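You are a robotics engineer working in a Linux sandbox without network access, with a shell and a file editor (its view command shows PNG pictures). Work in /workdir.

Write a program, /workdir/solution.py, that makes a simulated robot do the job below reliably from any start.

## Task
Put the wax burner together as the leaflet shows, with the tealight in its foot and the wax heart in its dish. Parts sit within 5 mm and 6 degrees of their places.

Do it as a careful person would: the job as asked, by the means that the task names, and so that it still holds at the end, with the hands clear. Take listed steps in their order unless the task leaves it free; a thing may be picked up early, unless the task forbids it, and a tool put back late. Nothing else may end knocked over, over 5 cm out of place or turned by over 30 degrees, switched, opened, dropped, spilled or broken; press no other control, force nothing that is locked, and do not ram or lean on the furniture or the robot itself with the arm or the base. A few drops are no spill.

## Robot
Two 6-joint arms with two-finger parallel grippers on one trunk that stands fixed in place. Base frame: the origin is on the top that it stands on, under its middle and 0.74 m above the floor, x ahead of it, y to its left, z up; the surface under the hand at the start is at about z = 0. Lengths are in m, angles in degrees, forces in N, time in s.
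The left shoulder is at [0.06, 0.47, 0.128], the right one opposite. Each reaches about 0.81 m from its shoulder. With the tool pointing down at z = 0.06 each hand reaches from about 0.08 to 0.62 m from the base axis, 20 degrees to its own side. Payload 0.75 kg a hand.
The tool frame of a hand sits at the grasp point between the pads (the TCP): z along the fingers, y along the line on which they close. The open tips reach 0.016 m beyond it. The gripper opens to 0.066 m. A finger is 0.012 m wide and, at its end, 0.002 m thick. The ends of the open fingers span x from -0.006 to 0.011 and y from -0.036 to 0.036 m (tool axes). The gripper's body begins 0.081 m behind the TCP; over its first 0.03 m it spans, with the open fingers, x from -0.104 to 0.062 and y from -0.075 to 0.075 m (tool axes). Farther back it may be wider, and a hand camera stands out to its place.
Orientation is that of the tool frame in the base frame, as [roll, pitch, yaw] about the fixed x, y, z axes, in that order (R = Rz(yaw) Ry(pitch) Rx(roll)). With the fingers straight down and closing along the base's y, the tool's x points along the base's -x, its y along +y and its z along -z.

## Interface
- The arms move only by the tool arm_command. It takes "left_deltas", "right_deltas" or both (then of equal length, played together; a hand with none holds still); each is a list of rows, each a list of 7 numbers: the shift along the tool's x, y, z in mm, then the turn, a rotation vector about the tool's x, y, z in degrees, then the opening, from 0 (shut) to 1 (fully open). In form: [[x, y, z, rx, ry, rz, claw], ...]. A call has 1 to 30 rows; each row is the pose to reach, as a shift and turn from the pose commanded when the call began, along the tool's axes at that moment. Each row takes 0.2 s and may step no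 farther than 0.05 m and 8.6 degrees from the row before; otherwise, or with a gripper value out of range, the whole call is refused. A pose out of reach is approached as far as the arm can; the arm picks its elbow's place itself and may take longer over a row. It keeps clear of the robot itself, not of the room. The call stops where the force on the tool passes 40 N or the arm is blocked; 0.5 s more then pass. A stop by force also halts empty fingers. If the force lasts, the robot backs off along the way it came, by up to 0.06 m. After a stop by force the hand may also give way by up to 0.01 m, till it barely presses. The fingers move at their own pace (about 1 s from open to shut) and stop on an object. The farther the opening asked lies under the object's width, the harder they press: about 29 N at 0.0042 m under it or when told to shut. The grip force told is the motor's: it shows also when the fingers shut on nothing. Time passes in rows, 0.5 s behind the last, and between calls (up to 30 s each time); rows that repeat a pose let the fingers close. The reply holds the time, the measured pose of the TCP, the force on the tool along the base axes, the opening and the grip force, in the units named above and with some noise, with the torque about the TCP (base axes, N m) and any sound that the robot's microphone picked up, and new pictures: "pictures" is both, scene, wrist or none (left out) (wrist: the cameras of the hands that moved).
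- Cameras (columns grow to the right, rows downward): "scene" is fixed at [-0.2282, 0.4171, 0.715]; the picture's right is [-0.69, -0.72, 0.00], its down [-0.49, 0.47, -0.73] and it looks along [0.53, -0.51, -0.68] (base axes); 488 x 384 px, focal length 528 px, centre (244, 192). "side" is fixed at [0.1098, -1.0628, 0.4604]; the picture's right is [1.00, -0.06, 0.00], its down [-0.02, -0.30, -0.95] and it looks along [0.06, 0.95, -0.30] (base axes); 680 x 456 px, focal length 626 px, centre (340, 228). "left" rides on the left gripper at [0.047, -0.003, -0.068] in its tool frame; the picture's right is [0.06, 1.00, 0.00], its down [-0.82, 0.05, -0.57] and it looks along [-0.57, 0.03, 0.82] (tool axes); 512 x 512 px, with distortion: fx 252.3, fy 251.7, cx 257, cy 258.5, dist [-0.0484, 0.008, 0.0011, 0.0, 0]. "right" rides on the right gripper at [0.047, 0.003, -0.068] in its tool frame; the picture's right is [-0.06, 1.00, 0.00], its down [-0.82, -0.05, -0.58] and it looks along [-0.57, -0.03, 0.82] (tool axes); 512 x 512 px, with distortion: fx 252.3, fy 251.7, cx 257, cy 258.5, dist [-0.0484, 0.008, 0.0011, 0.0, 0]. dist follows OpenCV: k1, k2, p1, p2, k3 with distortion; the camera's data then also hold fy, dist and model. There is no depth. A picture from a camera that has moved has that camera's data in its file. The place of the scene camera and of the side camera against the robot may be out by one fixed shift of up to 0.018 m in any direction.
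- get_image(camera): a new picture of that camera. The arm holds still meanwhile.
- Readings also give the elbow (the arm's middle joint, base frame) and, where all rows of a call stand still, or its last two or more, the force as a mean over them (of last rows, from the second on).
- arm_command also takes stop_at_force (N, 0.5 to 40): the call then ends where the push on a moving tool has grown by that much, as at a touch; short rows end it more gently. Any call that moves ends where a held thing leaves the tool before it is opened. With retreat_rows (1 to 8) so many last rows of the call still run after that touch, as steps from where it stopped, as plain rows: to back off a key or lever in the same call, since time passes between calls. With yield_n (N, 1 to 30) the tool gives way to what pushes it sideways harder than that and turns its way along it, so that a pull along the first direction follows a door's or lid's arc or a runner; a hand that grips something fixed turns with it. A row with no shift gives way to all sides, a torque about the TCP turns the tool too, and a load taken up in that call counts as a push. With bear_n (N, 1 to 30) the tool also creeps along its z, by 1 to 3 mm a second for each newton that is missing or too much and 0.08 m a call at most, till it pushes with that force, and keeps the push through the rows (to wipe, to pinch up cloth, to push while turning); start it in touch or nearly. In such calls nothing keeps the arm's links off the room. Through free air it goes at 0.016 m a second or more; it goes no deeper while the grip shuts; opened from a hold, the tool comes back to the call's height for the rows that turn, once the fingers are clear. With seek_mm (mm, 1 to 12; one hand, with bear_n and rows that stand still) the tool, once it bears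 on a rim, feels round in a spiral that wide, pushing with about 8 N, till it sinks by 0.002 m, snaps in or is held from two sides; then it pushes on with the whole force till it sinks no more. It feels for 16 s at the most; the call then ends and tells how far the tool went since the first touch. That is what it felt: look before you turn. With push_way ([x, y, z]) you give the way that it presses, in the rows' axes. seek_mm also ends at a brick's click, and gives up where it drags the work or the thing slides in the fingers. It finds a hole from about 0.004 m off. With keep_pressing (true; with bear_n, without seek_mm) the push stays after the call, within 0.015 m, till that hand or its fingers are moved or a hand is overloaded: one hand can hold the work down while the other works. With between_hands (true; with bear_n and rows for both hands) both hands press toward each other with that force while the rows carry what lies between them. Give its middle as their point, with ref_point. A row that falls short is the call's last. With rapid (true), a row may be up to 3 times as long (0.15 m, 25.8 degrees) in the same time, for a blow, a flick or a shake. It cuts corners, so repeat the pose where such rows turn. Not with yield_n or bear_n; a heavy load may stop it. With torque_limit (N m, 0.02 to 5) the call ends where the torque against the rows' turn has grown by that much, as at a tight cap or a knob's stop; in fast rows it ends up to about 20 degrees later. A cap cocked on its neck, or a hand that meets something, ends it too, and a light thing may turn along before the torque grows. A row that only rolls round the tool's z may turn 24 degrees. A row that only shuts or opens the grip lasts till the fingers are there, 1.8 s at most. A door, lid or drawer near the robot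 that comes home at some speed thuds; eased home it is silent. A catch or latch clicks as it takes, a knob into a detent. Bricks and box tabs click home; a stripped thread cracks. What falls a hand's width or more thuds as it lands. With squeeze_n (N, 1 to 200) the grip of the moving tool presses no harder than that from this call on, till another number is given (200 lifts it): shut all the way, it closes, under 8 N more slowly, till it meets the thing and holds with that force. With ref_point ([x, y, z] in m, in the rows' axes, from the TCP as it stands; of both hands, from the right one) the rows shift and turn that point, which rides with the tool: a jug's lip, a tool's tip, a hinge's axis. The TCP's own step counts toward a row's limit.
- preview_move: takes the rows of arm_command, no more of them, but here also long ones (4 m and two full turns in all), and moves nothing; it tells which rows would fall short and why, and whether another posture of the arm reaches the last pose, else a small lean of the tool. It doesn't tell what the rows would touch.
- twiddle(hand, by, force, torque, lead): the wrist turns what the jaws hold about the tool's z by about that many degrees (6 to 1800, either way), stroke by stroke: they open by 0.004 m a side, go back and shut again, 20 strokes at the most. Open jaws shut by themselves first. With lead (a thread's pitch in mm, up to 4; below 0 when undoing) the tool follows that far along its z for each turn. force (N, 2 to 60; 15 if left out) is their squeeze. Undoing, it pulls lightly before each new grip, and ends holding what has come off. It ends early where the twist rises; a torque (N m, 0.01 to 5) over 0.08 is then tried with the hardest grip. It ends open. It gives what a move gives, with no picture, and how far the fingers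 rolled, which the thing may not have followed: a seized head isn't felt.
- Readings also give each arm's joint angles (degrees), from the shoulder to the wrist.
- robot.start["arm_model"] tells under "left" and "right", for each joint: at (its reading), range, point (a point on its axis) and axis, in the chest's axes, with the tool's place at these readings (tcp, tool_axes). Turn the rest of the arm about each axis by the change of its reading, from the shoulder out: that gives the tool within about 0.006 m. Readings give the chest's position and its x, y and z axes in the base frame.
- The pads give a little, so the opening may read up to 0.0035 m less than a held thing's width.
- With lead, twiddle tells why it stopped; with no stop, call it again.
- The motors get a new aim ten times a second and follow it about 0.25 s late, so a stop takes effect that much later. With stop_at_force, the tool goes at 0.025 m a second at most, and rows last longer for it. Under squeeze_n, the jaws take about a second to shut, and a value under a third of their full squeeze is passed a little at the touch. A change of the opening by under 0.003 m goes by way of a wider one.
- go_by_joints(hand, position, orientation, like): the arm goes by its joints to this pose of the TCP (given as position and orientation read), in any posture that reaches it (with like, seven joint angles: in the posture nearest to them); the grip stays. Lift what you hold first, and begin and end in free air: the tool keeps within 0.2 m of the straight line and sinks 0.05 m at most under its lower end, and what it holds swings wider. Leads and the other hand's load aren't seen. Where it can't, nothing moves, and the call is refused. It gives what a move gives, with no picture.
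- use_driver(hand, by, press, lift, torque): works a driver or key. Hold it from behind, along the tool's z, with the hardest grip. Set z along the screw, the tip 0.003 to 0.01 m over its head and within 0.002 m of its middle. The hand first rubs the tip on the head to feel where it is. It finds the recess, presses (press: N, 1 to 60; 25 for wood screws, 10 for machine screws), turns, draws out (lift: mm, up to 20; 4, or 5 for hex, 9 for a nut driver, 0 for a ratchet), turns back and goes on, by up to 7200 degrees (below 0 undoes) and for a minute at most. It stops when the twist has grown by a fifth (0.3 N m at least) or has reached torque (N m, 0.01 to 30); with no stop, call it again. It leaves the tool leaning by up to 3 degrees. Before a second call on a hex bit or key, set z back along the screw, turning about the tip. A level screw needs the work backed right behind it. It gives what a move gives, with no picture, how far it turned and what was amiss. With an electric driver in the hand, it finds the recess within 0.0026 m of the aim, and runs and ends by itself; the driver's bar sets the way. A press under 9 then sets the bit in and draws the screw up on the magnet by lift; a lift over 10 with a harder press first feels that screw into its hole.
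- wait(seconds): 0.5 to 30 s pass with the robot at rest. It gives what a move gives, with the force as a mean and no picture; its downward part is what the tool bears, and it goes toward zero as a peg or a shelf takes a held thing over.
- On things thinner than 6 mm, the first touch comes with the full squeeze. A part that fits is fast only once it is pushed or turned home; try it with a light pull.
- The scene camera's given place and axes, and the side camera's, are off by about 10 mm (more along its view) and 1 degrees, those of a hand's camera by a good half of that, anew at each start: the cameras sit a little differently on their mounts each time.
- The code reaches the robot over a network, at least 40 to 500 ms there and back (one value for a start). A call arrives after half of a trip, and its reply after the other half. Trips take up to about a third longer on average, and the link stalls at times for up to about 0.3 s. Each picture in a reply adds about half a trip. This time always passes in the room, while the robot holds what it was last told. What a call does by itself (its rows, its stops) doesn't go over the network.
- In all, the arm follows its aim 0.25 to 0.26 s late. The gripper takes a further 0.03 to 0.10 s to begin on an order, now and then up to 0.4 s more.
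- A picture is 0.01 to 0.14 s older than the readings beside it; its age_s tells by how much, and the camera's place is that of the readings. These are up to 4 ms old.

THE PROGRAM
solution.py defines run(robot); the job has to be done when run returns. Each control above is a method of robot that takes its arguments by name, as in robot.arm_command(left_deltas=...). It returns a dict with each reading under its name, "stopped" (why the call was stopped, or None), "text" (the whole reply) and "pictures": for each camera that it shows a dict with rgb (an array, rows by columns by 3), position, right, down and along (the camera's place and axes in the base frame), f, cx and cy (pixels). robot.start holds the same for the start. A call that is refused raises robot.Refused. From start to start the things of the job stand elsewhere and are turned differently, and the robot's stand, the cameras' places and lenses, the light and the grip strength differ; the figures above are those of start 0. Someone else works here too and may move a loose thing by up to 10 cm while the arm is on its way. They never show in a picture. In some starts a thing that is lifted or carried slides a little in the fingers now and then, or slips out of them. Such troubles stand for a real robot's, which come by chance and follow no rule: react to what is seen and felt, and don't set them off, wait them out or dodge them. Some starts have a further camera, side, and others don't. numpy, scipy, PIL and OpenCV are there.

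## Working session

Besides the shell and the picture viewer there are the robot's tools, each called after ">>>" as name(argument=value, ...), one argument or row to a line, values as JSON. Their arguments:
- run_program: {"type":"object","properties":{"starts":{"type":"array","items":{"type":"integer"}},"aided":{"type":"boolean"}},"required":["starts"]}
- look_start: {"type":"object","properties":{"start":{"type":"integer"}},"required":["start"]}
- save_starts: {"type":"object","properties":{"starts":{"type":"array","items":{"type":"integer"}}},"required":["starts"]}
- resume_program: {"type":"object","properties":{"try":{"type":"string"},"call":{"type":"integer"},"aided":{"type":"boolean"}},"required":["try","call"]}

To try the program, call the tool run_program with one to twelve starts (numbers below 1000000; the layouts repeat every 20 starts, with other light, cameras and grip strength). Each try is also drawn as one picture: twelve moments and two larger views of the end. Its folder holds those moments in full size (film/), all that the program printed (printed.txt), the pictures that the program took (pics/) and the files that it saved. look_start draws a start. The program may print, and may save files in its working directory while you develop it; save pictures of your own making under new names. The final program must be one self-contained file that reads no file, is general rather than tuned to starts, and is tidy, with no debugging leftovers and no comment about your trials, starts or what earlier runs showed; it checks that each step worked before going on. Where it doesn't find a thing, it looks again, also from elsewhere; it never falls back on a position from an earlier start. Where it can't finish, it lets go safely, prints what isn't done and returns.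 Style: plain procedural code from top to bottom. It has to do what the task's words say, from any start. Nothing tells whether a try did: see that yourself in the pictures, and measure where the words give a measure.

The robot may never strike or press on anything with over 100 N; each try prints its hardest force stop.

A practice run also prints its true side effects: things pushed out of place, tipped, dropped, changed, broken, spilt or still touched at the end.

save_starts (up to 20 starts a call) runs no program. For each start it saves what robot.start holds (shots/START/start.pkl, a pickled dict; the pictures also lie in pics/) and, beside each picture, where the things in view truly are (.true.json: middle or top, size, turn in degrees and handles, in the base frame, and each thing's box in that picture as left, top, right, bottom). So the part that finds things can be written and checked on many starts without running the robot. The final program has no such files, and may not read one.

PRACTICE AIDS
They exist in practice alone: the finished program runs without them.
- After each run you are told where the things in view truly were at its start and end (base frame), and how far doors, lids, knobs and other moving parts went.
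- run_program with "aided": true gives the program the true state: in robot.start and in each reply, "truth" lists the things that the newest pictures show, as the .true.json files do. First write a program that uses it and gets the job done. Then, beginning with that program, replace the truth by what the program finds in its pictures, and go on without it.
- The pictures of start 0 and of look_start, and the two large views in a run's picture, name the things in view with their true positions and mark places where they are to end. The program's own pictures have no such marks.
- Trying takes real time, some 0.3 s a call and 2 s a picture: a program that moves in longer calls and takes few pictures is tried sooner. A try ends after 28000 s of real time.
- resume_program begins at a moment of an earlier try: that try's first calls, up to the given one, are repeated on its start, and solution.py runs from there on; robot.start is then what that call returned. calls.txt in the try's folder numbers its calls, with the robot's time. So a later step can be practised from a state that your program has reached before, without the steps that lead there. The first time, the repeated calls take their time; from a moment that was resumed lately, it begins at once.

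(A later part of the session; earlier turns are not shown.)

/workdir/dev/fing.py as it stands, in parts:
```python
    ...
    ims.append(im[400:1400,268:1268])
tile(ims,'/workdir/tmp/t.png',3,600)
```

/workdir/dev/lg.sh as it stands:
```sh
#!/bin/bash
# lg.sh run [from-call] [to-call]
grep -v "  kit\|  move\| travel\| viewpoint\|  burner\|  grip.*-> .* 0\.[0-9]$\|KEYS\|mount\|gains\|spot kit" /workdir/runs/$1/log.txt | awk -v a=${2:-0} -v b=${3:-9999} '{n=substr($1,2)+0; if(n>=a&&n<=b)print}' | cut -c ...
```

```bash
cd /workdir && grep -n "DBG\|note(\|keep(\|truth\|pickle\|open(\|imwrite\|show(\|print(" solution.py; grep -n -i "start [0-9]\|trial\|earlier\|run 0" solution.py; awk 'length>120' solution.py; awk '/^$/{b++; if(b>2)print "blank run at " FNR; next}{ if($0 ~ /^def / && b!=2 && prev !~ /^#/) print "spacing at " FNR; b=0; prev=$0}' solution.py; sed -n 1,72p solution.py; tail -32 solution.py; grep -n "#" solution.py | grep -v "^[0-9]*:# ---" | sed -n 18,60p | cut -c1-170
```

```text
1383:    print("Not put in place: " + ", ".join(still_to_do()) if still_to_do() else "The wax burner is put together.")
"""Puts the wax burner together: tealight, three legs, ring, dish, heart.

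All places are given in the kit frame: its origin is on the table under the middle of
the burner's foot, x points across the board toward the leaflet, z up. Every picture of
a hand camera is matched against the kit's edges, which corrects that arm's readings.
Lengths are in metres and angles in radians; poses are 4 x 4 matrices.
"""
from contextlib import suppress
from functools import partial

import cv2
import numpy as np
from scipy.spatial.transform import Rotation

DEG = np.pi / 180
HANDS = ("left", "right")
UP = np.array([0.0, 0.0, 1.0])

# The board and what stands around it.
BOARD_HALF, BOARD_TOP = np.array([0.1297, 0.2997]), 0.009
MAT_HALF, MAT_TOP = np.array([0.126, 0.2963]), 0.0094
HOLDERS = [np.array([-0.07, y, 0]) for y in (0.13, 0.185, 0.24)]
HOLDER_RADIUS, HOLDER_TOP = 0.0128, 0.026
RESTS = [np.array([x, y, 0]) for x in np.linspace(0.012, 0.088, 13) for y in (0.141, 0.229)]  # under the ring
REST_RADIUS, REST_TOP = 0.008, 0.023
LEAFLET_EDGE, LEAFLET_LEAN = 0.15, 35 * DEG  # the nearest that it stands, and how far it leans back
WALL = 0.615  # how far to the side an elbow may go
LEVEL_DOUBT = np.diag([0.004, 0.004, 1e-5, 1e-4, 1e-4, 2 * DEG]) ** 2  # of a thing that can only slide and turn
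# The post between the arms as upright cylinders in the robot's frame: x, top and radius.
POST = [(0, 0.062, 0.05), (0, 0.11, 0.036), (-0.01, 0.2, 0.03), (-0.045, 0.4, 0.035)]

# The parts. Each has its origin in the middle of its underside.
RADIUS = {"foot": 0.062, "tealight": 0.019, "leg": 0.005, "ring": 0.056, "dish": 0.042, "heart": 0.02}
HEIGHT = {"foot": 0.022, "tealight": 0.016, "leg": 0.096, "ring": 0.008, "dish": 0.029, "heart": 0.016}
HOLES = [0.046 * np.array([np.cos(a), np.sin(a), 0]) for a in np.radians([0, 120, 240])]  # in foot and ring
RING_INSIDE, DISH_INSIDE, DISH_FLARE = 0.034, 0.0384, 6 * DEG
HALF_HEART = np.array([[-15.3, 0], [-11.3, -5], [-7, -10], [-2.7, -14], [1.3, -16.5], [6, -17.7], [10.3, -17.1],
                       [13.7, -14.7], [15.1, -10.8], [14.5, -7], [12.4, -3.5], [9.5, 0]]) / 1000
PERIOD = {"foot": 120 * DEG, "ring": 120 * DEG, "heart": 360 * DEG}  # the other parts are round

# The steps of the leaflet: where each part sits in the foot's frame, and how deep it sinks into what holds it.
SEATS = {"tealight": UP * 0.015,
         "leg 1": HOLES[2] + UP * 0.008, "leg 2": HOLES[0] + UP * 0.008, "leg 3": HOLES[1] + UP * 0.008,
         "ring": UP * 0.094, "dish": UP * 0.092, "heart": UP * 0.098}
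DEPTH = {"tealight": 0.007, "leg": 0.014, "ring": 0.01, "dish": 0.01, "heart": 0.023}
SUPPORTS = {"ring": ["leg 1", "leg 2", "leg 3"], "dish": ["ring"], "heart": ["dish"]}
ATTEMPTS = 8  # for each part

# The hands.
FULL_OPENING = 0.066
SQUEEZE = 20  # N
SLIDE = 0.02  # room left under a held part in case it slides
PAD = np.array([0.003, 0.0, 0.011])  # where the fingers hold a part, in the tool frame
# A finger from its end up: z, least and greatest x, thickness, and the room that it is given.
FINGER_SECTIONS = np.array([[16, -3, 9, 2, 0], [8, -6, 11, 5, 1], [0, -8, 12, 9, 2], [-10, -11, 14, 13, 3],
                            [-25, -16, 17, 20, 5], [-45, -20, 20, 29, 8], [-65, -20, 20, 36, 10]]) / 1000
JOINT_LAG = np.radians([0.13, 0.52, 0.41, 0.15, 0.2, 0.16])  # how far friction holds a joint back
JOINT_SAG = np.radians([0, 0.75, 0.51, 0, 0.04, 0])  # how far the arm's weight bends it

# Poses of the left hand in the robot's frame, mirrored for the right: x, y, z, heading and tilt in degrees.
PARKED = (0.31, 0.36, 0.24, -20, 0)
LOOKOUTS = [(0.28, 0.09, 0.25, -20, 0), (0.17, 0.12, 0.24, 0, 0), (0.29, 0.28, 0.22, -10, -12),
            (0.22, 0.12, 0.17, -60, 20), (0.32, 0.14, 0.17, -100, 5), (0.36, 0.12, 0.24, 0, -5),
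            (0.2, 0.25, 0.19, -50, -20), (0.21, 0.04, 0.22, -50, 0)]
SEARCH_GRID = [np.array([x, y, 0]) for x in (-0.17, 0.07) for y in (-0.32, -0.11, 0.11, 0.32)]  # in the kit frame

arms = {}  # by hand: the arm's model and what has been learnt of its errors
world = {}  # the robot, its last reply and the places of the parts


# ---------------------------------------------------------------- poses

    while still_to_do() and rounds.count(still_to_do()[0]) <= ATTEMPTS:
        name = still_to_do()[0]
        rounds.append(name)
        with suppress(InterruptedError, world["robot"].Refused):
            free_hands()
            if not find(name):
                return
            if is_seated(name):
                world["seated"].append(name)
            elif rounds.count(name) <= ATTEMPTS and (name not in brought or has_support(name)):
                brought.append(name)
                bring(name)


def withdraw():
    """Ends with both hands empty and away from the burner."""
    for _ in range(ATTEMPTS):
        with suppress(InterruptedError, world["robot"].Refused):
            free_hands()
            for hand in HANDS:
                park(hand)
            return


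def run(robot):
    world.update(robot=robot, reply=robot.start, parts={}, seated=[], regripped=[], load=None)
    for hand in HANDS:
        set_up_arm(hand)
    if get_ready():
        assemble()
        withdraw()
    print("Not put in place: " + ", ".join(still_to_do()) if still_to_do() else "The wax burner is put together.")
58:JOINT_SAG = np.radians([0, 0.75, 0.51, 0, 0.04, 0])  # how far the arm's weight bends it
60:# Poses of the left hand in the robot's frame, mirrored for the right: x, y, z, heading and tilt in degrees.
65:SEARCH_GRID = [np.array([x, y, 0]) for x in (-0.17, 0.07) for y in (-0.32, -0.11, 0.11, 0.32)]  # in the kit frame
67:arms = {}  # by hand: the arm's model and what has been learnt of its errors
68:world = {}  # the robot, its last reply and the places of the parts
215:        "balked": [],  # postures that it has failed to reach
442:# An outline gives, for the eye's place in the thing's frame, a list of edges:
443:# points, outward directions, directions along the edge, and a rule for the tones.
677:    # The holes are the darkest spots of the foot; the board's front edge faces the robot.
786:    twist = 6 if kind == "heart" else 1.5  # the heart settles on its curved flanks
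877:# Hands and loads are sets of balls (x, y, z, radius); what stands about is a set of
878:# upright cylinders (x, y, top, radius).
930:    leaflet = max(leaflet, leaflet / 5)  # it mostly stands farther off, so an overlap counts less
993:    beyond = 0.11 if kind_of(name) == "leg" else -0.02  # a leg doesn't show against another one
1014:        dip = 0.006 * abs(np.sin(tilt))  # a tilted finger reaches lower with its corner
1018:            cost += 4 * (-35 * DEG < tilt < 0)  # the camera would see the leg end-on
1019:            back = -0.0035 * np.sign(tilt) * (abs(tilt) > 35 * DEG)  # keeps the fingers off the ground if it lies
1060:    # The fingers open less wide where there is little room for them, as inside the dish.
1234:        views.pop()  # the fingers hide these from the side
1271:            bias[:2] -= 0.0008 * unit(pose[:2, 2])  # the side that stands up is the one on the rim
```

>>> run_program(
  starts=[73010,184231,295452,306673,417894,528115,639336,740557,851778,962999],
)

```text
start 73010: the program ran to its end; ended at 995 s after 330 calls; force stops 0; side effects: none; picture: runs/021_start73010/film.png
truly, at the start (base frame, m): white tealight middle [0.192, -0.09, 0.017], turned 60.0 degrees; brass leg middle [0.153, 0.22, 0.058], turned -90.0 degrees; brass leg middle [0.153, 0.275, 0.058], turned -90.0 degrees; brass leg middle [0.153, 0.33, 0.058], turned -90.0 degrees; wooden ring middle [0.273, 0.275, 0.027], turned -60.0 degrees; green wax dish middle [0.084, -0.191, 0.022], turned -97.0 degrees; large pink wax heart middle [0.272, -0.178, 0.017], turned -53.0 degrees; wax burner leaflet middle [0.474, 0.031, 0.133], turned -89.0 degrees; burner foot middle [0.223, 0.09, 0.02], turned -90.0 degrees; wax burner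 board middle [0.223, 0.09, 0.013], turned -90.0 degrees
truly, at the end (base frame, m): white tealight middle [0.223, 0.089, 0.032], turned 60.0 degrees; brass leg middle [0.2, 0.049, 0.065], turned -91.0 degrees; brass leg middle [0.269, 0.089, 0.065], turned -90.0 degrees; brass leg middle [0.2, 0.129, 0.065], turned -106.0 degrees; wooden ring middle [0.223, 0.09, 0.107], turned -90.0 degrees; green wax dish middle [0.224, 0.089, 0.116], turned -167.0 degrees; large pink wax heart middle [0.222, 0.089, 0.115], turned -90.0 degrees; burner foot middle [0.223, 0.089, 0.02], turned -90.0 degrees; wax burner board middle [0.223, 0.09, 0.013], turned -90.0 degrees; wax burner leaflet middle [0.474, 0.031, 0.133], turned -89.0 degrees
The wax burner is put together.

start 184231: the program ran to its end; ended at 717 s after 263 calls; force stops 0; side effects: none; picture: runs/021_start184231/film.png
truly, at the start (base frame, m): white tealight middle [0.136, 0.165, 0.014], turned -27.0 degrees; brass leg middle [0.203, 0.12, 0.058], turned -90.0 degrees; brass leg middle [0.203, 0.175, 0.058], turned -90.0 degrees; brass leg middle [0.203, 0.23, 0.058], turned -90.0 degrees; wooden ring middle [0.323, 0.175, 0.027], turned -60.0 degrees; green wax dish middle [0.338, -0.253, 0.024], turned 33.0 degrees; large pink wax heart middle [0.156, -0.155, 0.017], turned 180.0 degrees; burner foot middle [0.273, -0.01, 0.02], turned -90.0 degrees; wax burner leaflet middle [0.527, 0.046, 0.133], turned -92.0 degrees; wax burner board middle [0.273, -0.01, 0.013], turned -90.0 degrees
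truly, at the end (base frame, m): white tealight middle [0.274, -0.01, 0.032], turned 79.0 degrees; brass leg middle [0.25, -0.05, 0.065], turned -90.0 degrees; brass leg middle [0.319, -0.01, 0.065], turned -90.0 degrees; brass leg middle [0.25, 0.03, 0.065], turned -90.0 degrees; wooden ring middle [0.273, -0.01, 0.107], turned -90.0 degrees; green wax dish middle [0.273, -0.009, 0.116], turned 49.0 degrees; large pink wax heart middle [0.274, -0.01, 0.115], turned -91.0 degrees; wax burner leaflet middle [0.527, 0.046, 0.133], turned -92.0 degrees; burner foot middle [0.273, -0.01, 0.02], turned -90.0 degrees; wax burner board middle [0.273, -0.01, 0.013], turned -90.0 degrees
The wax burner is put together.

start 295452: the program ran to its end; ended at 668 s after 256 calls; force stops 0; side effects: none; picture: runs/021_start295452/film.png
truly, at the start (base frame, m): white tealight middle [0.397, -0.073, 0.017], turned -89.0 degrees; brass leg middle [0.203, 0.12, 0.058], turned -90.0 degrees; brass leg middle [0.203, 0.175, 0.058], turned -90.0 degrees; brass leg middle [0.203, 0.23, 0.058], turned -90.0 degrees; wooden ring middle [0.323, 0.175, 0.027], turned -60.0 degrees; green wax dish middle [0.353, -0.187, 0.024], turned 28.0 degrees; large pink wax heart middle [0.197, -0.146, 0.017], turned 135.0 degrees; burner foot middle [0.273, -0.01, 0.02], turned -90.0 degrees; wax burner board middle [0.273, -0.01, 0.013], turned -90.0 degrees; wax burner leaflet middle [0.533, -0.01, 0.133], turned -90.0 degrees
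truly, at the end (base frame, m): white tealight middle [0.273, -0.01, 0.032], turned -90.0 degrees; brass leg middle [0.25, -0.049, 0.065], turned -90.0 degrees; brass leg middle [0.319, -0.01, 0.065], turned -75.0 degrees; brass leg middle [0.25, 0.03, 0.065], turned -105.0 degrees; wooden ring middle [0.273, -0.01, 0.107], turned -90.0 degrees; green wax dish middle [0.272, -0.009, 0.116], turned 41.0 degrees; large pink wax heart middle [0.274, -0.009, 0.115], turned -91.0 degrees; burner foot middle [0.273, -0.01, 0.02], turned -90.0 degrees; wax burner board middle [0.273, -0.01, 0.013], turned -90.0 degrees; wax burner leaflet middle [0.533, -0.01, 0.133], turned -90.0 degrees
The wax burner is put together.

start 306673: the program ran to its end; ended at 756 s after 263 calls; force stops 0; side effects: none; picture: runs/021_start306673/film.png
truly, at the start (base frame, m): white tealight middle [0.159, -0.005, 0.017], turned -30.0 degrees; brass leg middle [0.203, 0.22, 0.058], turned -90.0 degrees; brass leg middle [0.203, 0.275, 0.058], turned -90.0 degrees; brass leg middle [0.203, 0.33, 0.058], turned -90.0 degrees; wooden ring middle [0.323, 0.275, 0.027], turned -60.0 degrees; green wax dish middle [0.338, -0.18, 0.024], turned 66.0 degrees; large pink wax heart middle [0.109, 0.098, 0.008], turned -33.0 degrees; wax burner leaflet middle [0.526, 0.111, 0.133], turned -91.0 degrees
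truly, at the end (base frame, m): white tealight middle [0.274, 0.09, 0.032], turned -15.0 degrees; brass leg middle [0.25, 0.05, 0.065], turned -90.0 degrees; brass leg middle [0.319, 0.09, 0.065], turned -90.0 degrees; brass leg middle [0.25, 0.13, 0.065], turned -105.0 degrees; wooden ring middle [0.273, 0.09, 0.107], turned -90.0 degrees; green wax dish middle [0.274, 0.089, 0.116], turned 53.0 degrees; large pink wax heart middle [0.274, 0.089, 0.115], turned -89.0 degrees; burner foot middle [0.273, 0.09, 0.02], turned -90.0 degrees; wax burner board middle [0.273, 0.09, 0.013], turned -90.0 degrees; wax burner leaflet middle [0.526, 0.111, 0.133], turned -91.0 degrees
The wax burner is put together.

start 417894: the program ran to its end; ended at 797 s after 266 calls; force stops 0; side effects: none; picture: runs/021_start417894/film.png
truly, at the start (base frame, m): white tealight middle [0.281, -0.255, 0.017], turned -177.0 degrees; brass leg middle [0.253, 0.17, 0.058], turned -90.0 degrees; brass leg middle [0.253, 0.225, 0.058], turned -90.0 degrees; brass leg middle [0.253, 0.28, 0.058], turned -90.0 degrees; wooden ring middle [0.373, 0.225, 0.027], turned -60.0 degrees; green wax dish middle [0.397, -0.225, 0.024], turned -109.0 degrees; large pink wax heart middle [0.211, 0.002, 0.017], turned -14.0 degrees; burner foot middle [0.323, 0.04, 0.02], turned -90.0 degrees; wax burner board middle [0.323, 0.04, 0.013], turned -90.0 degrees; wax burner leaflet middle [0.571, 0.064, 0.133], turned -89.0 degrees
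truly, at the end (base frame, m): white tealight middle [0.323, 0.04, 0.032], turned -177.0 degrees; brass leg middle [0.3, 0.001, 0.065], turned -90.0 degrees; brass leg middle [0.369, 0.04, 0.065], turned -90.0 degrees; brass leg middle [0.3, 0.08, 0.065], turned -106.0 degrees; wooden ring middle [0.323, 0.04, 0.107], turned -90.0 degrees; green wax dish middle [0.323, 0.04, 0.116], turned -105.0 degrees; large pink wax heart middle [0.322, 0.04, 0.115], turned -89.0 degrees; burner foot middle [0.323, 0.04, 0.02], turned -90.0 degrees; wax burner board middle [0.323, 0.04, 0.013], turned -90.0 degrees; wax burner leaflet middle [0.571, 0.064, 0.133], turned -89.0 degrees
The wax burner is put together.

start 528115: the program ran to its end; ended at 717 s after 259 calls; force stops 0; side effects: none; picture: runs/021_start528115/film.png
truly, at the start (base frame, m): white tealight middle [0.193, -0.217, 0.017], turned 174.0 degrees; brass leg middle [0.153, 0.12, 0.058], turned -90.0 degrees; brass leg middle [0.153, 0.175, 0.058], turned -90.0 degrees; brass leg middle [0.153, 0.23, 0.058], turned -90.0 degrees; wooden ring middle [0.273, 0.175, 0.027], turned -60.0 degrees; green wax dish middle [0.29, -0.287, 0.024], turned 55.0 degrees; large pink wax heart middle [0.346, -0.039, 0.017], turned 68.0 degrees; wax burner leaflet middle [0.483, -0.01, 0.133], turned -90.0 degrees; burner foot middle [0.223, -0.01, 0.02], turned -90.0 degrees; wax burner board middle [0.223, -0.01, 0.013], turned -90.0 degrees
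truly, at the end (base frame, m): white tealight middle [0.224, -0.01, 0.032], turned -170.0 degrees; brass leg middle [0.2, -0.05, 0.065], turned -90.0 degrees; brass leg middle [0.269, -0.01, 0.065], turned -91.0 degrees; brass leg middle [0.2, 0.03, 0.065], turned -91.0 degrees; wooden ring middle [0.223, -0.01, 0.107], turned -91.0 degrees; green wax dish middle [0.224, -0.009, 0.116], turned 80.0 degrees; large pink wax heart middle [0.223, -0.009, 0.115], turned -90.0 degrees; wax burner leaflet middle [0.483, -0.01, 0.133], turned -90.0 degrees; burner foot middle [0.223, -0.01, 0.02], turned -90.0 degrees; wax burner board middle [0.223, -0.01, 0.013], turned -90.0 degrees
The wax burner is put together.

start 639336: the program ran to its end; ended at 812 s after 303 calls; force stops 0; side effects: none; picture: runs/021_start639336/film.png
truly, at the start (base frame, m): white tealight middle [0.357, -0.216, 0.017], turned 10.0 degrees; brass leg middle [0.203, 0.17, 0.058], turned -90.0 degrees; brass leg middle [0.203, 0.225, 0.058], turned -90.0 degrees; brass leg middle [0.203, 0.28, 0.058], turned -90.0 degrees; wooden ring middle [0.323, 0.225, 0.027], turned -60.0 degrees; green wax dish middle [0.182, -0.212, 0.024], turned 12.0 degrees; large pink wax heart middle [0.372, 0.019, 0.017], turned -165.0 degrees; wax burner leaflet middle [0.53, -0.006, 0.133], turned -90.0 degrees; burner foot middle [0.273, 0.04, 0.02], turned -90.0 degrees; wax burner board middle [0.273, 0.04, 0.013], turned -90.0 degrees
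truly, at the end (base frame, m): white tealight middle [0.273, 0.039, 0.032], turned 24.0 degrees; brass leg middle [0.25, 0.0, 0.065], turned -105.0 degrees; brass leg middle [0.319, 0.04, 0.065], turned -91.0 degrees; brass leg middle [0.25, 0.08, 0.065], turned -90.0 degrees; wooden ring middle [0.273, 0.04, 0.107], turned -90.0 degrees; green wax dish middle [0.273, 0.039, 0.116], turned 28.0 degrees; large pink wax heart middle [0.274, 0.04, 0.115], turned -89.0 degrees; burner foot middle [0.273, 0.04, 0.02], turned -90.0 degrees; wax burner board middle [0.273, 0.04, 0.013], turned -90.0 degrees; wax burner leaflet middle [0.53, -0.006, 0.133], turned -90.0 degrees
The wax burner is put together.

start 740557: the program ran to its end; ended at 780 s after 300 calls; force stops 0; side effects: none; picture: runs/021_start740557/film.png
truly, at the start (base frame, m): white tealight middle [0.429, 0.084, 0.017], turned -120.0 degrees; brass leg middle [0.253, 0.17, 0.058], turned -90.0 degrees; brass leg middle [0.253, 0.225, 0.058], turned -90.0 degrees; brass leg middle [0.253, 0.28, 0.058], turned -90.0 degrees; wooden ring middle [0.373, 0.225, 0.027], turned -60.0 degrees; green wax dish middle [0.347, -0.127, 0.024], turned -80.0 degrees; large pink wax heart middle [0.225, 0.051, 0.017], turned -94.0 degrees; burner foot middle [0.323, 0.04, 0.02], turned -90.0 degrees; wax burner board middle [0.323, 0.04, 0.013], turned -90.0 degrees; wax burner leaflet middle [0.576, 0.028, 0.133], turned -92.0 degrees
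truly, at the end (base frame, m): white tealight middle [0.322, 0.04, 0.032], turned -104.0 degrees; brass leg middle [0.3, 0.0, 0.065], turned -90.0 degrees; brass leg middle [0.369, 0.04, 0.065], turned -90.0 degrees; brass leg middle [0.3, 0.08, 0.065], turned -105.0 degrees; wooden ring middle [0.323, 0.04, 0.107], turned -90.0 degrees; green wax dish middle [0.322, 0.04, 0.116], turned -75.0 degrees; large pink wax heart middle [0.322, 0.04, 0.115], turned -89.0 degrees; burner foot middle [0.323, 0.04, 0.02], turned -90.0 degrees; wax burner board middle [0.323, 0.04, 0.013], turned -90.0 degrees; wax burner leaflet middle [0.576, 0.028, 0.133], turned -92.0 degrees
The wax burner is put together.

start 851778: the program ran to its end; ended at 727 s after 262 calls; force stops 0; side effects: none; picture: runs/021_start851778/film.png
truly, at the start (base frame, m): white tealight middle [0.203, -0.095, 0.017], turned 176.0 degrees; brass leg middle [0.253, 0.07, 0.058], turned -90.0 degrees; brass leg middle [0.253, 0.125, 0.058], turned -90.0 degrees; brass leg middle [0.253, 0.18, 0.058], turned -90.0 degrees; wooden ring middle [0.373, 0.125, 0.027], turned -60.0 degrees; green wax dish middle [0.415, -0.193, 0.024], turned 96.0 degrees; large pink wax heart middle [0.426, -0.105, 0.017], turned -157.0 degrees; burner foot middle [0.323, -0.06, 0.02], turned -90.0 degrees; wax burner board middle [0.323, -0.06, 0.013], turned -90.0 degrees; wax burner leaflet middle [0.578, -0.074, 0.133], turned -90.0 degrees
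truly, at the end (base frame, m): white tealight middle [0.324, -0.059, 0.032], turned 161.0 degrees; brass leg middle [0.3, -0.1, 0.065], turned -105.0 degrees; brass leg middle [0.369, -0.06, 0.065], turned -136.0 degrees; brass leg middle [0.3, -0.02, 0.065], turned -90.0 degrees; wooden ring middle [0.323, -0.06, 0.107], turned 150.0 degrees; green wax dish middle [0.322, -0.06, 0.116], turned 76.0 degrees; large pink wax heart middle [0.323, -0.06, 0.115], turned -91.0 degrees; burner foot middle [0.323, -0.06, 0.02], turned -90.0 degrees; wax burner board middle [0.323, -0.06, 0.013], turned -90.0 degrees; wax burner leaflet middle [0.578, -0.074, 0.133], turned -90.0 degrees
The wax burner is put together.

start 962999: the program ran to its end; ended at 722 s after 269 calls; force stops 0; side effects: none; picture: runs/021_start962999/film.png
truly, at the start (base frame, m): white tealight middle [0.138, -0.259, 0.015], turned 158.0 degrees; brass leg middle [0.203, 0.12, 0.058], turned -90.0 degrees; brass leg middle [0.203, 0.175, 0.058], turned -90.0 degrees; brass leg middle [0.203, 0.23, 0.058], turned -90.0 degrees; wooden ring middle [0.323, 0.175, 0.027], turned -60.0 degrees; green wax dish middle [0.308, -0.203, 0.024], turned -61.0 degrees; large pink wax heart middle [0.394, 0.001, 0.017], turned 178.0 degrees; burner foot middle [0.273, -0.01, 0.02], turned -90.0 degrees; wax burner board middle [0.273, -0.01, 0.013], turned -90.0 degrees; wax burner leaflet middle [0.533, -0.01, 0.133], turned -90.0 degrees
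truly, at the end (base frame, m): white tealight middle [0.273, -0.011, 0.032], turned 54.0 degrees; brass leg middle [0.25, -0.05, 0.065], turned -90.0 degrees; brass leg middle [0.319, -0.01, 0.065], turned -90.0 degrees; brass leg middle [0.25, 0.03, 0.065], turned -104.0 degrees; wooden ring middle [0.273, -0.01, 0.107], turned -90.0 degrees; green wax dish middle [0.272, -0.009, 0.117], turned -49.0 degrees; large pink wax heart middle [0.27, -0.01, 0.115], turned -92.0 degrees; burner foot middle [0.273, -0.01, 0.02], turned -90.0 degrees; wax burner board middle [0.273, -0.01, 0.013], turned -90.0 degrees; wax burner leaflet middle [0.533, -0.01, 0.133], turned -90.0 degrees
The wax burner is put together.
```

```bash
cd /workdir && cp solution.py tmp/sol_final_021.py
```

```text
(no output)
```

```bash
cd /workdir/dev && W=170 ./lg.sh 020_start859 232 262; grep -h "SEATED? heart" ../runs/019_*/log.txt ../runs/020_*/log.txt ../runs/018_*/log.txt | cut -c6-70 | column -c 200
```

```text
[235]   approach (121.0 9.6 8.8 | 0.3 0.2 -91.7) 0.83 miss [-15.04  -0.18 -43.62]
[237]   approach (121.0 8.9 8.9 | 0.3 0.2 -91.7) 0.88 miss [ -5.63  -1.24 -19.75]
[239]   approach (120.9 8.7 9.6 | 0.1 0.2 -91.6) 0.85 miss [ 0.45  0.03 -0.21]
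[240]   grip left 0.0 -> 34.0 20.2
[242]    TRUE large pink wax heart [120  11  65] yaw 178.0 tilt 0
[242]   LOAD heart score 0.93 slid (-0.0 -0.4 0.5 | -0.4 0.1 -0.1) w 34.0
[246]    TRUE large pink wax heart [ -3  -2 155] yaw -91.0 tilt 0
[247]   WATCH heart [-1.22 -1.82 39.82] 0.75 -0.52 score 0.93 slid (-0.0 -0.1 -0.2 | -0.3 0.2 -0.2) w 34.0
[250]    TRUE large pink wax heart [ -2   0 117] yaw -90.0 tilt 0
[251]   WATCH heart [-0.06 -0.38  1.53] 0.68 0.38 score 0.6 slid (0.9 0.1 -0.6 | 0.3 -0.9 0.0) w 34.0
[251]   PECK heart 0 True felt [-0.94 -0.52  2.17] gap 0.49
[257]    TRUE large pink wax heart [ -2  -1 115] yaw -90.0 tilt 0
[259] INSPECT heart (-1.5 -0.9 107.2 | 0.1 0.4 -0.3) 0.71
[259] SEATED? heart [-2.03 -0.53  0.19] 0.42 0.54
[260] END ['tealight', 'leg 1', 'leg 2', 'leg 3', 'ring', 'dish', 'heart'] 697.1bash: column: command not found
```

View /workdir/runs/021_start962999/film.png

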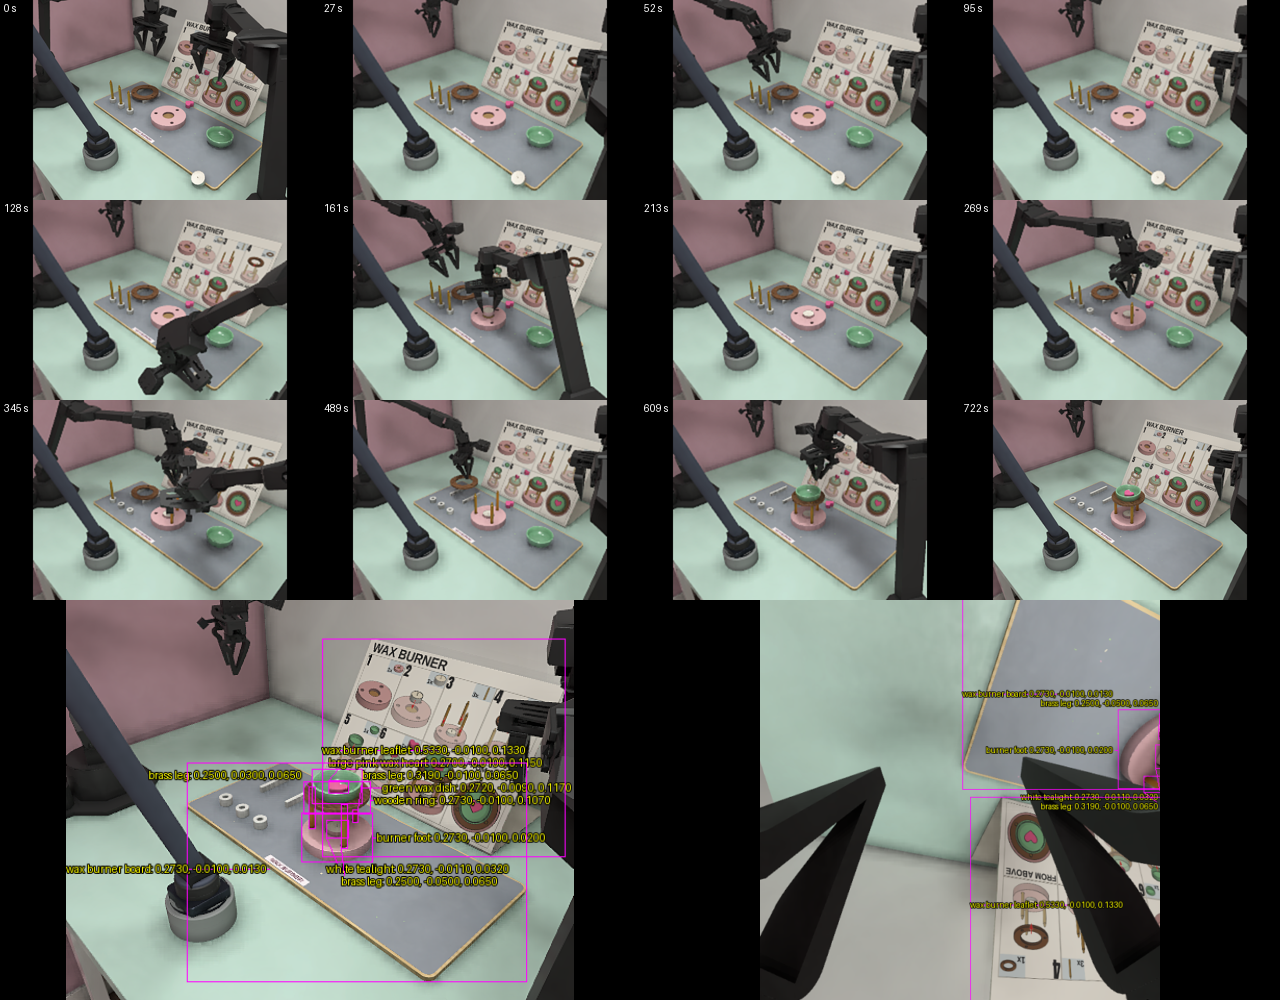

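>>> run_program(
  starts=[61200,172421,283642,394863,405084,516305,627526,738747,849968,950189],
)

```text
start 61200: the program ran to its end; ended at 723 s after 269 calls; force stops 0; side effects: none; picture: runs/022_start61200/film.png
truly, at the start (base frame, m): white tealight middle [0.28, -0.239, 0.017], turned 4.0 degrees; brass leg middle [0.203, 0.17, 0.058], turned -90.0 degrees; brass leg middle [0.203, 0.225, 0.058], turned -90.0 degrees; brass leg middle [0.203, 0.28, 0.058], turned -90.0 degrees; wooden ring middle [0.323, 0.225, 0.027], turned -60.0 degrees; green wax dish middle [0.289, -0.161, 0.024], turned 91.0 degrees; large pink wax heart middle [0.163, -0.039, 0.017], turned -38.0 degrees; burner foot middle [0.273, 0.04, 0.02], turned -90.0 degrees; wax burner leaflet middle [0.531, 0.049, 0.133], turned -91.0 degrees; wax burner board middle [0.273, 0.04, 0.013], turned -90.0 degrees
truly, at the end (base frame, m): white tealight middle [0.274, 0.04, 0.032], turned 19.0 degrees; brass leg middle [0.25, 0.0, 0.065], turned -90.0 degrees; brass leg middle [0.319, 0.04, 0.065], turned -90.0 degrees; brass leg middle [0.25, 0.08, 0.065], turned -90.0 degrees; wooden ring middle [0.273, 0.04, 0.107], turned -90.0 degrees; green wax dish middle [0.274, 0.04, 0.116], turned 89.0 degrees; large pink wax heart middle [0.273, 0.041, 0.115], turned -90.0 degrees; burner foot middle [0.273, 0.04, 0.02], turned -90.0 degrees; wax burner board middle [0.273, 0.04, 0.013], turned -90.0 degrees; wax burner leaflet middle [0.531, 0.049, 0.133], turned -91.0 degrees
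The wax burner is put together.

start 172421: the program ran to its end; ended at 814 s after 270 calls; force stops 0; side effects: none; picture: runs/022_start172421/film.png
truly, at the start (base frame, m): white tealight middle [0.343, 0.104, 0.017], turned 64.0 degrees; brass leg middle [0.153, 0.17, 0.058], turned -90.0 degrees; brass leg middle [0.153, 0.225, 0.058], turned -90.0 degrees; brass leg middle [0.153, 0.28, 0.058], turned -90.0 degrees; wooden ring middle [0.273, 0.225, 0.027], turned -60.0 degrees; green wax dish middle [0.232, -0.267, 0.022], turned -147.0 degrees; large pink wax heart middle [0.113, -0.216, 0.017], turned 121.0 degrees; burner foot middle [0.223, 0.04, 0.02], turned -90.0 degrees; wax burner board middle [0.223, 0.04, 0.013], turned -90.0 degrees; wax burner leaflet middle [0.483, 0.04, 0.133], turned -90.0 degrees
truly, at the end (base frame, m): white tealight middle [0.223, 0.04, 0.032], turned 48.0 degrees; brass leg middle [0.2, 0.0, 0.065], turned -90.0 degrees; brass leg middle [0.269, 0.04, 0.065], turned -75.0 degrees; brass leg middle [0.2, 0.08, 0.065], turned -105.0 degrees; wooden ring middle [0.223, 0.04, 0.107], turned -90.0 degrees; green wax dish middle [0.222, 0.041, 0.116], turned -70.0 degrees; large pink wax heart middle [0.223, 0.04, 0.115], turned -91.0 degrees; burner foot middle [0.223, 0.04, 0.02], turned -90.0 degrees; wax burner board middle [0.223, 0.04, 0.013], turned -90.0 degrees; wax burner leaflet middle [0.483, 0.04, 0.133], turned -90.0 degrees
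The wax burner is put together.

start 283642: the program ran to its end; ended at 746 s after 273 calls; force stops 0; side effects: none; picture: runs/022_start283642/film.png
truly, at the start (base frame, m): white tealight middle [0.252, -0.017, 0.017], turned -51.0 degrees; brass leg middle [0.153, 0.22, 0.058], turned -90.0 degrees; brass leg middle [0.153, 0.275, 0.058], turned -90.0 degrees; brass leg middle [0.153, 0.33, 0.058], turned -90.0 degrees; wooden ring middle [0.273, 0.275, 0.027], turned -60.0 degrees; green wax dish middle [0.216, -0.131, 0.024], turned 118.0 degrees; large pink wax heart middle [0.124, -0.184, 0.017], turned 86.0 degrees; burner foot middle [0.223, 0.09, 0.02], turned -90.0 degrees; wax burner leaflet middle [0.469, 0.033, 0.133], turned -90.0 degrees; wax burner board middle [0.223, 0.09, 0.013], turned -90.0 degrees
truly, at the end (base frame, m): white tealight middle [0.224, 0.09, 0.032], turned -51.0 degrees; brass leg middle [0.2, 0.05, 0.065], turned -90.0 degrees; brass leg middle [0.269, 0.09, 0.065], turned -90.0 degrees; brass leg middle [0.2, 0.13, 0.065], turned 15.0 degrees; wooden ring middle [0.223, 0.09, 0.107], turned -90.0 degrees; green wax dish middle [0.222, 0.089, 0.116], turned 135.0 degrees; large pink wax heart middle [0.224, 0.089, 0.115], turned -91.0 degrees; burner foot middle [0.223, 0.09, 0.02], turned -90.0 degrees; wax burner board middle [0.223, 0.09, 0.013], turned -90.0 degrees; wax burner leaflet middle [0.469, 0.033, 0.133], turned -90.0 degrees
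The wax burner is put together.

start 394863: the program ran to its end; ended at 840 s after 294 calls; force stops 0; side effects: none; picture: runs/022_start394863/film.png
truly, at the start (base frame, m): white tealight middle [0.347, -0.008, 0.017], turned 43.0 degrees; brass leg middle [0.153, 0.17, 0.058], turned -90.0 degrees; brass leg middle [0.153, 0.225, 0.058], turned -90.0 degrees; brass leg middle [0.153, 0.28, 0.058], turned -90.0 degrees; wooden ring middle [0.273, 0.225, 0.027], turned -60.0 degrees; green wax dish middle [0.279, -0.211, 0.024], turned 71.0 degrees; large pink wax heart middle [0.087, -0.184, 0.015], turned 44.0 degrees; wax burner leaflet middle [0.483, 0.04, 0.133], turned -90.0 degrees; burner foot middle [0.223, 0.04, 0.02], turned -90.0 degrees; wax burner board middle [0.223, 0.04, 0.013], turned -90.0 degrees
truly, at the end (base frame, m): white tealight middle [0.223, 0.041, 0.032], turned 28.0 degrees; brass leg middle [0.2, 0.0, 0.065], turned -90.0 degrees; brass leg middle [0.269, 0.04, 0.065], turned -74.0 degrees; brass leg middle [0.2, 0.08, 0.065], turned -105.0 degrees; wooden ring middle [0.223, 0.04, 0.107], turned -90.0 degrees; green wax dish middle [0.224, 0.04, 0.116], turned 60.0 degrees; large pink wax heart middle [0.223, 0.04, 0.115], turned -89.0 degrees; burner foot middle [0.223, 0.04, 0.02], turned -90.0 degrees; wax burner leaflet middle [0.483, 0.04, 0.133], turned -90.0 degrees; wax burner board middle [0.223, 0.04, 0.013], turned -90.0 degrees
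The wax burner is put together.

start 405084: the program ran to its end; ended at 868 s after 291 calls; force stops 0; side effects: none; picture: runs/022_start405084/film.png
truly, at the start (base frame, m): white tealight middle [0.285, -0.136, 0.017], turned 89.0 degrees; brass leg middle [0.203, 0.12, 0.058], turned -90.0 degrees; brass leg middle [0.203, 0.175, 0.058], turned -90.0 degrees; brass leg middle [0.203, 0.23, 0.058], turned -90.0 degrees; wooden ring middle [0.323, 0.175, 0.027], turned -60.0 degrees; green wax dish middle [0.284, -0.215, 0.024], turned 175.0 degrees; large pink wax heart middle [0.409, -0.09, 0.015], turned -97.0 degrees; burner foot middle [0.273, -0.01, 0.02], turned -90.0 degrees; wax burner leaflet middle [0.533, -0.01, 0.133], turned -90.0 degrees; wax burner board middle [0.273, -0.01, 0.013], turned -90.0 degrees
truly, at the end (base frame, m): white tealight middle [0.274, -0.01, 0.032], turned 89.0 degrees; brass leg middle [0.25, -0.05, 0.065], turned -105.0 degrees; brass leg middle [0.319, -0.01, 0.065], turned -89.0 degrees; brass leg middle [0.25, 0.03, 0.065], turned -90.0 degrees; wooden ring middle [0.273, -0.01, 0.107], turned -90.0 degrees; green wax dish middle [0.274, -0.011, 0.116], turned -173.0 degrees; large pink wax heart middle [0.273, -0.011, 0.115], turned -90.0 degrees; burner foot middle [0.273, -0.01, 0.02], turned -90.0 degrees; wax burner board middle [0.273, -0.01, 0.013], turned -90.0 degrees; wax burner leaflet middle [0.533, -0.01, 0.133], turned -90.0 degrees
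The wax burner is put together.

start 516305: the program ran to its end; ended at 732 s after 265 calls; force stops 0; side effects: none; picture: runs/022_start516305/film.png
truly, at the start (base frame, m): white tealight middle [0.114, -0.245, 0.017], turned 1.0 degrees; brass leg middle [0.153, 0.17, 0.058], turned -90.0 degrees; brass leg middle [0.153, 0.225, 0.058], turned -90.0 degrees; brass leg middle [0.153, 0.28, 0.058], turned -90.0 degrees; wooden ring middle [0.273, 0.225, 0.027], turned -60.0 degrees; green wax dish middle [0.238, -0.194, 0.024], turned 150.0 degrees; large pink wax heart middle [0.112, -0.187, 0.017], turned -115.0 degrees; wax burner leaflet middle [0.473, 0.005, 0.133], turned -91.0 degrees; burner foot middle [0.223, 0.04, 0.02], turned -90.0 degrees; wax burner board middle [0.223, 0.04, 0.013], turned -90.0 degrees
truly, at the end (base frame, m): white tealight middle [0.223, 0.04, 0.032], turned 0.0 degrees; brass leg middle [0.2, 0.001, 0.065], turned -90.0 degrees; brass leg middle [0.269, 0.04, 0.065], turned -90.0 degrees; brass leg middle [0.2, 0.08, 0.065], turned -90.0 degrees; wooden ring middle [0.223, 0.04, 0.107], turned -90.0 degrees; green wax dish middle [0.223, 0.04, 0.116], turned 165.0 degrees; large pink wax heart middle [0.223, 0.041, 0.115], turned -89.0 degrees; burner foot middle [0.223, 0.04, 0.02], turned -90.0 degrees; wax burner board middle [0.223, 0.04, 0.013], turned -90.0 degrees; wax burner leaflet middle [0.473, 0.005, 0.133], turned -91.0 degrees
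The wax burner is put together.

start 627526: the program ran to its end; ended at 769 s after 268 calls; force stops 0; side effects: none; picture: runs/022_start627526/film.png
truly, at the start (base frame, m): white tealight middle [0.104, 0.196, 0.017], turned 121.0 degrees; brass leg middle [0.153, 0.17, 0.058], turned -90.0 degrees; brass leg middle [0.153, 0.225, 0.058], turned -90.0 degrees; brass leg middle [0.153, 0.28, 0.058], turned -90.0 degrees; wooden ring middle [0.273, 0.225, 0.027], turned -60.0 degrees; green wax dish middle [0.316, -0.089, 0.024], turned -96.0 degrees; large pink wax heart middle [0.115, -0.158, 0.017], turned 58.0 degrees; burner foot middle [0.223, 0.04, 0.02], turned -90.0 degrees
truly, at the end (base frame, m): white tealight middle [0.224, 0.04, 0.032], turned 45.0 degrees; brass leg middle [0.2, 0.0, 0.065], turned -89.0 degrees; brass leg middle [0.269, 0.04, 0.065], turned -75.0 degrees; brass leg middle [0.2, 0.08, 0.065], turned -105.0 degrees; wooden ring middle [0.223, 0.04, 0.107], turned -90.0 degrees; green wax dish middle [0.223, 0.039, 0.116], turned -76.0 degrees; large pink wax heart middle [0.223, 0.039, 0.115], turned -89.0 degrees; wax burner leaflet middle [0.475, -0.032, 0.133], turned -90.0 degrees; burner foot middle [0.223, 0.04, 0.02], turned -90.0 degrees; wax burner board middle [0.223, 0.04, 0.013], turned -90.0 degrees
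The wax burner is put together.

start 738747: the program ran to its end; ended at 744 s after 263 calls; force stops 0; side effects: none; picture: runs/022_start738747/film.png
truly, at the start (base frame, m): white tealight middle [0.138, 0.042, 0.015], turned -120.0 degrees; brass leg middle [0.203, 0.07, 0.058], turned -90.0 degrees; brass leg middle [0.203, 0.125, 0.058], turned -90.0 degrees; brass leg middle [0.203, 0.18, 0.058], turned -90.0 degrees; wooden ring middle [0.323, 0.125, 0.027], turned -60.0 degrees; green wax dish middle [0.293, -0.29, 0.024], turned -76.0 degrees; large pink wax heart middle [0.184, -0.353, 0.017], turned -92.0 degrees; burner foot middle [0.273, -0.06, 0.02], turned -90.0 degrees; wax burner board middle [0.273, -0.06, 0.013], turned -90.0 degrees; wax burner leaflet middle [0.529, -0.052, 0.133], turned -91.0 degrees
truly, at the end (base frame, m): white tealight middle [0.273, -0.06, 0.032], turned 131.0 degrees; brass leg middle [0.25, -0.1, 0.065], turned -105.0 degrees; brass leg middle [0.319, -0.06, 0.065], turned -90.0 degrees; brass leg middle [0.25, -0.02, 0.065], turned -105.0 degrees; wooden ring middle [0.273, -0.06, 0.107], turned -90.0 degrees; green wax dish middle [0.273, -0.061, 0.116], turned -60.0 degrees; large pink wax heart middle [0.272, -0.061, 0.115], turned -88.0 degrees; burner foot middle [0.273, -0.06, 0.02], turned -90.0 degrees; wax burner board middle [0.273, -0.06, 0.013], turned -90.0 degrees; wax burner leaflet middle [0.529, -0.052, 0.133], turned -91.0 degrees
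The wax burner is put together.

start 849968: the program ran to its end; ended at 713 s after 263 calls; force stops 0; side effects: none; picture: runs/022_start849968/film.png
truly, at the start (base frame, m): white tealight middle [0.137, -0.314, 0.016], turned 168.0 degrees; brass leg middle [0.153, 0.12, 0.058], turned -90.0 degrees; brass leg middle [0.153, 0.175, 0.058], turned -90.0 degrees; brass leg middle [0.153, 0.23, 0.058], turned -90.0 degrees; wooden ring middle [0.273, 0.175, 0.027], turned -60.0 degrees; green wax dish middle [0.313, -0.177, 0.024], turned -172.0 degrees; large pink wax heart middle [0.105, 0.07, 0.017], turned 31.0 degrees; wax burner leaflet middle [0.483, -0.01, 0.133], turned -90.0 degrees; burner foot middle [0.223, -0.01, 0.02], turned -90.0 degrees; wax burner board middle [0.223, -0.01, 0.013], turned -90.0 degrees
truly, at the end (base frame, m): white tealight middle [0.223, -0.01, 0.032], turned 101.0 degrees; brass leg middle [0.2, -0.049, 0.065], turned -90.0 degrees; brass leg middle [0.269, -0.01, 0.065], turned -75.0 degrees; brass leg middle [0.2, 0.03, 0.065], turned -105.0 degrees; wooden ring middle [0.223, -0.01, 0.107], turned -90.0 degrees; green wax dish middle [0.223, -0.011, 0.116], turned -137.0 degrees; large pink wax heart middle [0.222, -0.01, 0.115], turned -90.0 degrees; burner foot middle [0.223, -0.01, 0.02], turned -90.0 degrees; wax burner leaflet middle [0.483, -0.01, 0.133], turned -90.0 degrees; wax burner board middle [0.223, -0.01, 0.013], turned -90.0 degrees
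The wax burner is put together.

start 950189: the program ran to its end; ended at 773 s after 292 calls; force stops 0; side effects: none; picture: runs/022_start950189/film.png
truly, at the start (base frame, m): white tealight middle [0.206, -0.216, 0.017], turned -54.0 degrees; brass leg middle [0.203, 0.12, 0.058], turned -90.0 degrees; brass leg middle [0.203, 0.175, 0.058], turned -90.0 degrees; brass leg middle [0.203, 0.23, 0.058], turned -90.0 degrees; wooden ring middle [0.323, 0.175, 0.027], turned -60.0 degrees; green wax dish middle [0.336, -0.213, 0.024], turned -164.0 degrees; large pink wax heart middle [0.194, 0.086, 0.017], turned 4.0 degrees; burner foot middle [0.273, -0.01, 0.02], turned -90.0 degrees; wax burner board middle [0.273, -0.01, 0.013], turned -90.0 degrees; wax burner leaflet middle [0.52, 0.028, 0.133], turned -91.0 degrees
truly, at the end (base frame, m): white tealight middle [0.274, -0.01, 0.032], turned -40.0 degrees; brass leg middle [0.25, -0.05, 0.065], turned -89.0 degrees; brass leg middle [0.319, -0.01, 0.065], turned -75.0 degrees; brass leg middle [0.25, 0.03, 0.065], turned -105.0 degrees; wooden ring middle [0.273, -0.01, 0.107], turned -90.0 degrees; green wax dish middle [0.273, -0.011, 0.116], turned -136.0 degrees; large pink wax heart middle [0.273, -0.01, 0.115], turned -91.0 degrees; burner foot middle [0.273, -0.01, 0.02], turned -90.0 degrees; wax burner board middle [0.273, -0.01, 0.013], turned -90.0 degrees; wax burner leaflet middle [0.52, 0.028, 0.133], turned -91.0 degrees
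The wax burner is put together.
```

```bash
cd /workdir; cmp solution.py tmp/sol_final_021.py && echo same; for d in runs/021_* runs/022_*; do echo "$(basename $d) calls $(wc -l < $d/calls.txt) go_by_joints at: $(grep go_by $d/calls.txt | cut -d' ' -f1 | tr '\n' ' ') pics $(ls $d/pics | wc -l)"; done; ls runs/021_start740557/pics | head -8; grep -h -v "arm_command$\|get_image$\|go_by_joints$" runs/021_*/calls.txt runs/022_*/calls.txt | head
```

```text
same
021_start184231 calls 263 go_by_joints at: 2 5  pics 200
021_start295452 calls 256 go_by_joints at: 2 4  pics 200
021_start306673 calls 263 go_by_joints at: 2 4  pics 200
021_start417894 calls 266 go_by_joints at: 2 4  pics 208
021_start528115 calls 259 go_by_joints at: 2 4  pics 200
021_start639336 calls 303 go_by_joints at: 2 4  pics 230
021_start73010 calls 330 go_by_joints at: 2 5  pics 252
021_start740557 calls 300 go_by_joints at: 2 5 184  pics 230
021_start851778 calls 262 go_by_joints at: 2 5  pics 204
021_start962999 calls 269 go_by_joints at: 2 4  pics 210
022_start172421 calls 270 go_by_joints at: 2 5  pics 202
022_start283642 calls 273 go_by_joints at: 2 4  pics 206
022_start394863 calls 294 go_by_joints at: 2 5 216  pics 220
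022_start405084 calls 291 go_by_joints at: 2 5  pics 220
022_start516305 calls 265 go_by_joints at: 2 4  pics 200
022_start61200 calls 269 go_by_joints at: 2 5  pics 210
022_start627526 calls 268 go_by_joints at: 2 4  pics 200
022_start738747 calls 263 go_by_joints at: 3 5  pics 200
022_start849968 calls 263 go_by_joints at: 2 5  pics 200
022_start950189 calls 292 go_by_joints at: 2 5  pics 220
000_left.json
000_left.png
000_right.json
000_right.png
000_scene.json
000_scene.png
000_side.json
000_side.png
```

```bash
cd /workdir && cat > dev/sheet.py <<'E'
# sheet.py cols size run:lo:hi ... -> tmp/t.png (pictures of a final-build try between two calls)
import sys,glob,cv2,numpy as np
cols,size=int(sys.argv[1]),int(sys.argv[2]); T=[]
for a in sys.argv[3:]:
    d,lo,hi=a.split(':'); d='/workdir/runs/'+d
    calls=[int(l.split()[0]) for l in open(d+'/calls.txt') if 'get_image' in l]
    pics=[p for p in sorted(glob.glob(d+'/pics/*.png')) if '/000_' not in p]
    for c,p in zip(calls,pics):
        if int(lo)<=c<=int(hi):
            im=cv2.resize(cv2.imread(p)[90:430,86:426],(size,size),interpolation=cv2.INTER_AREA); cv2.putText(im,f'{d[-6:]} {c}',(3,14),0,.45,(0,0,255),1); T.append(im)
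    T+=[np.zeros_like(T[0])]*(-len(T)%cols)
cv2.imwrite('/workdir/tmp/t.png',np.vstack([np.hstack(T[i:i+cols]) for i in range(0,len(T),cols)]))
E
python3 dev/sheet.py 7 190 021_start740557:172:196 022_start394863:204:226
```

```text
(no output)
```

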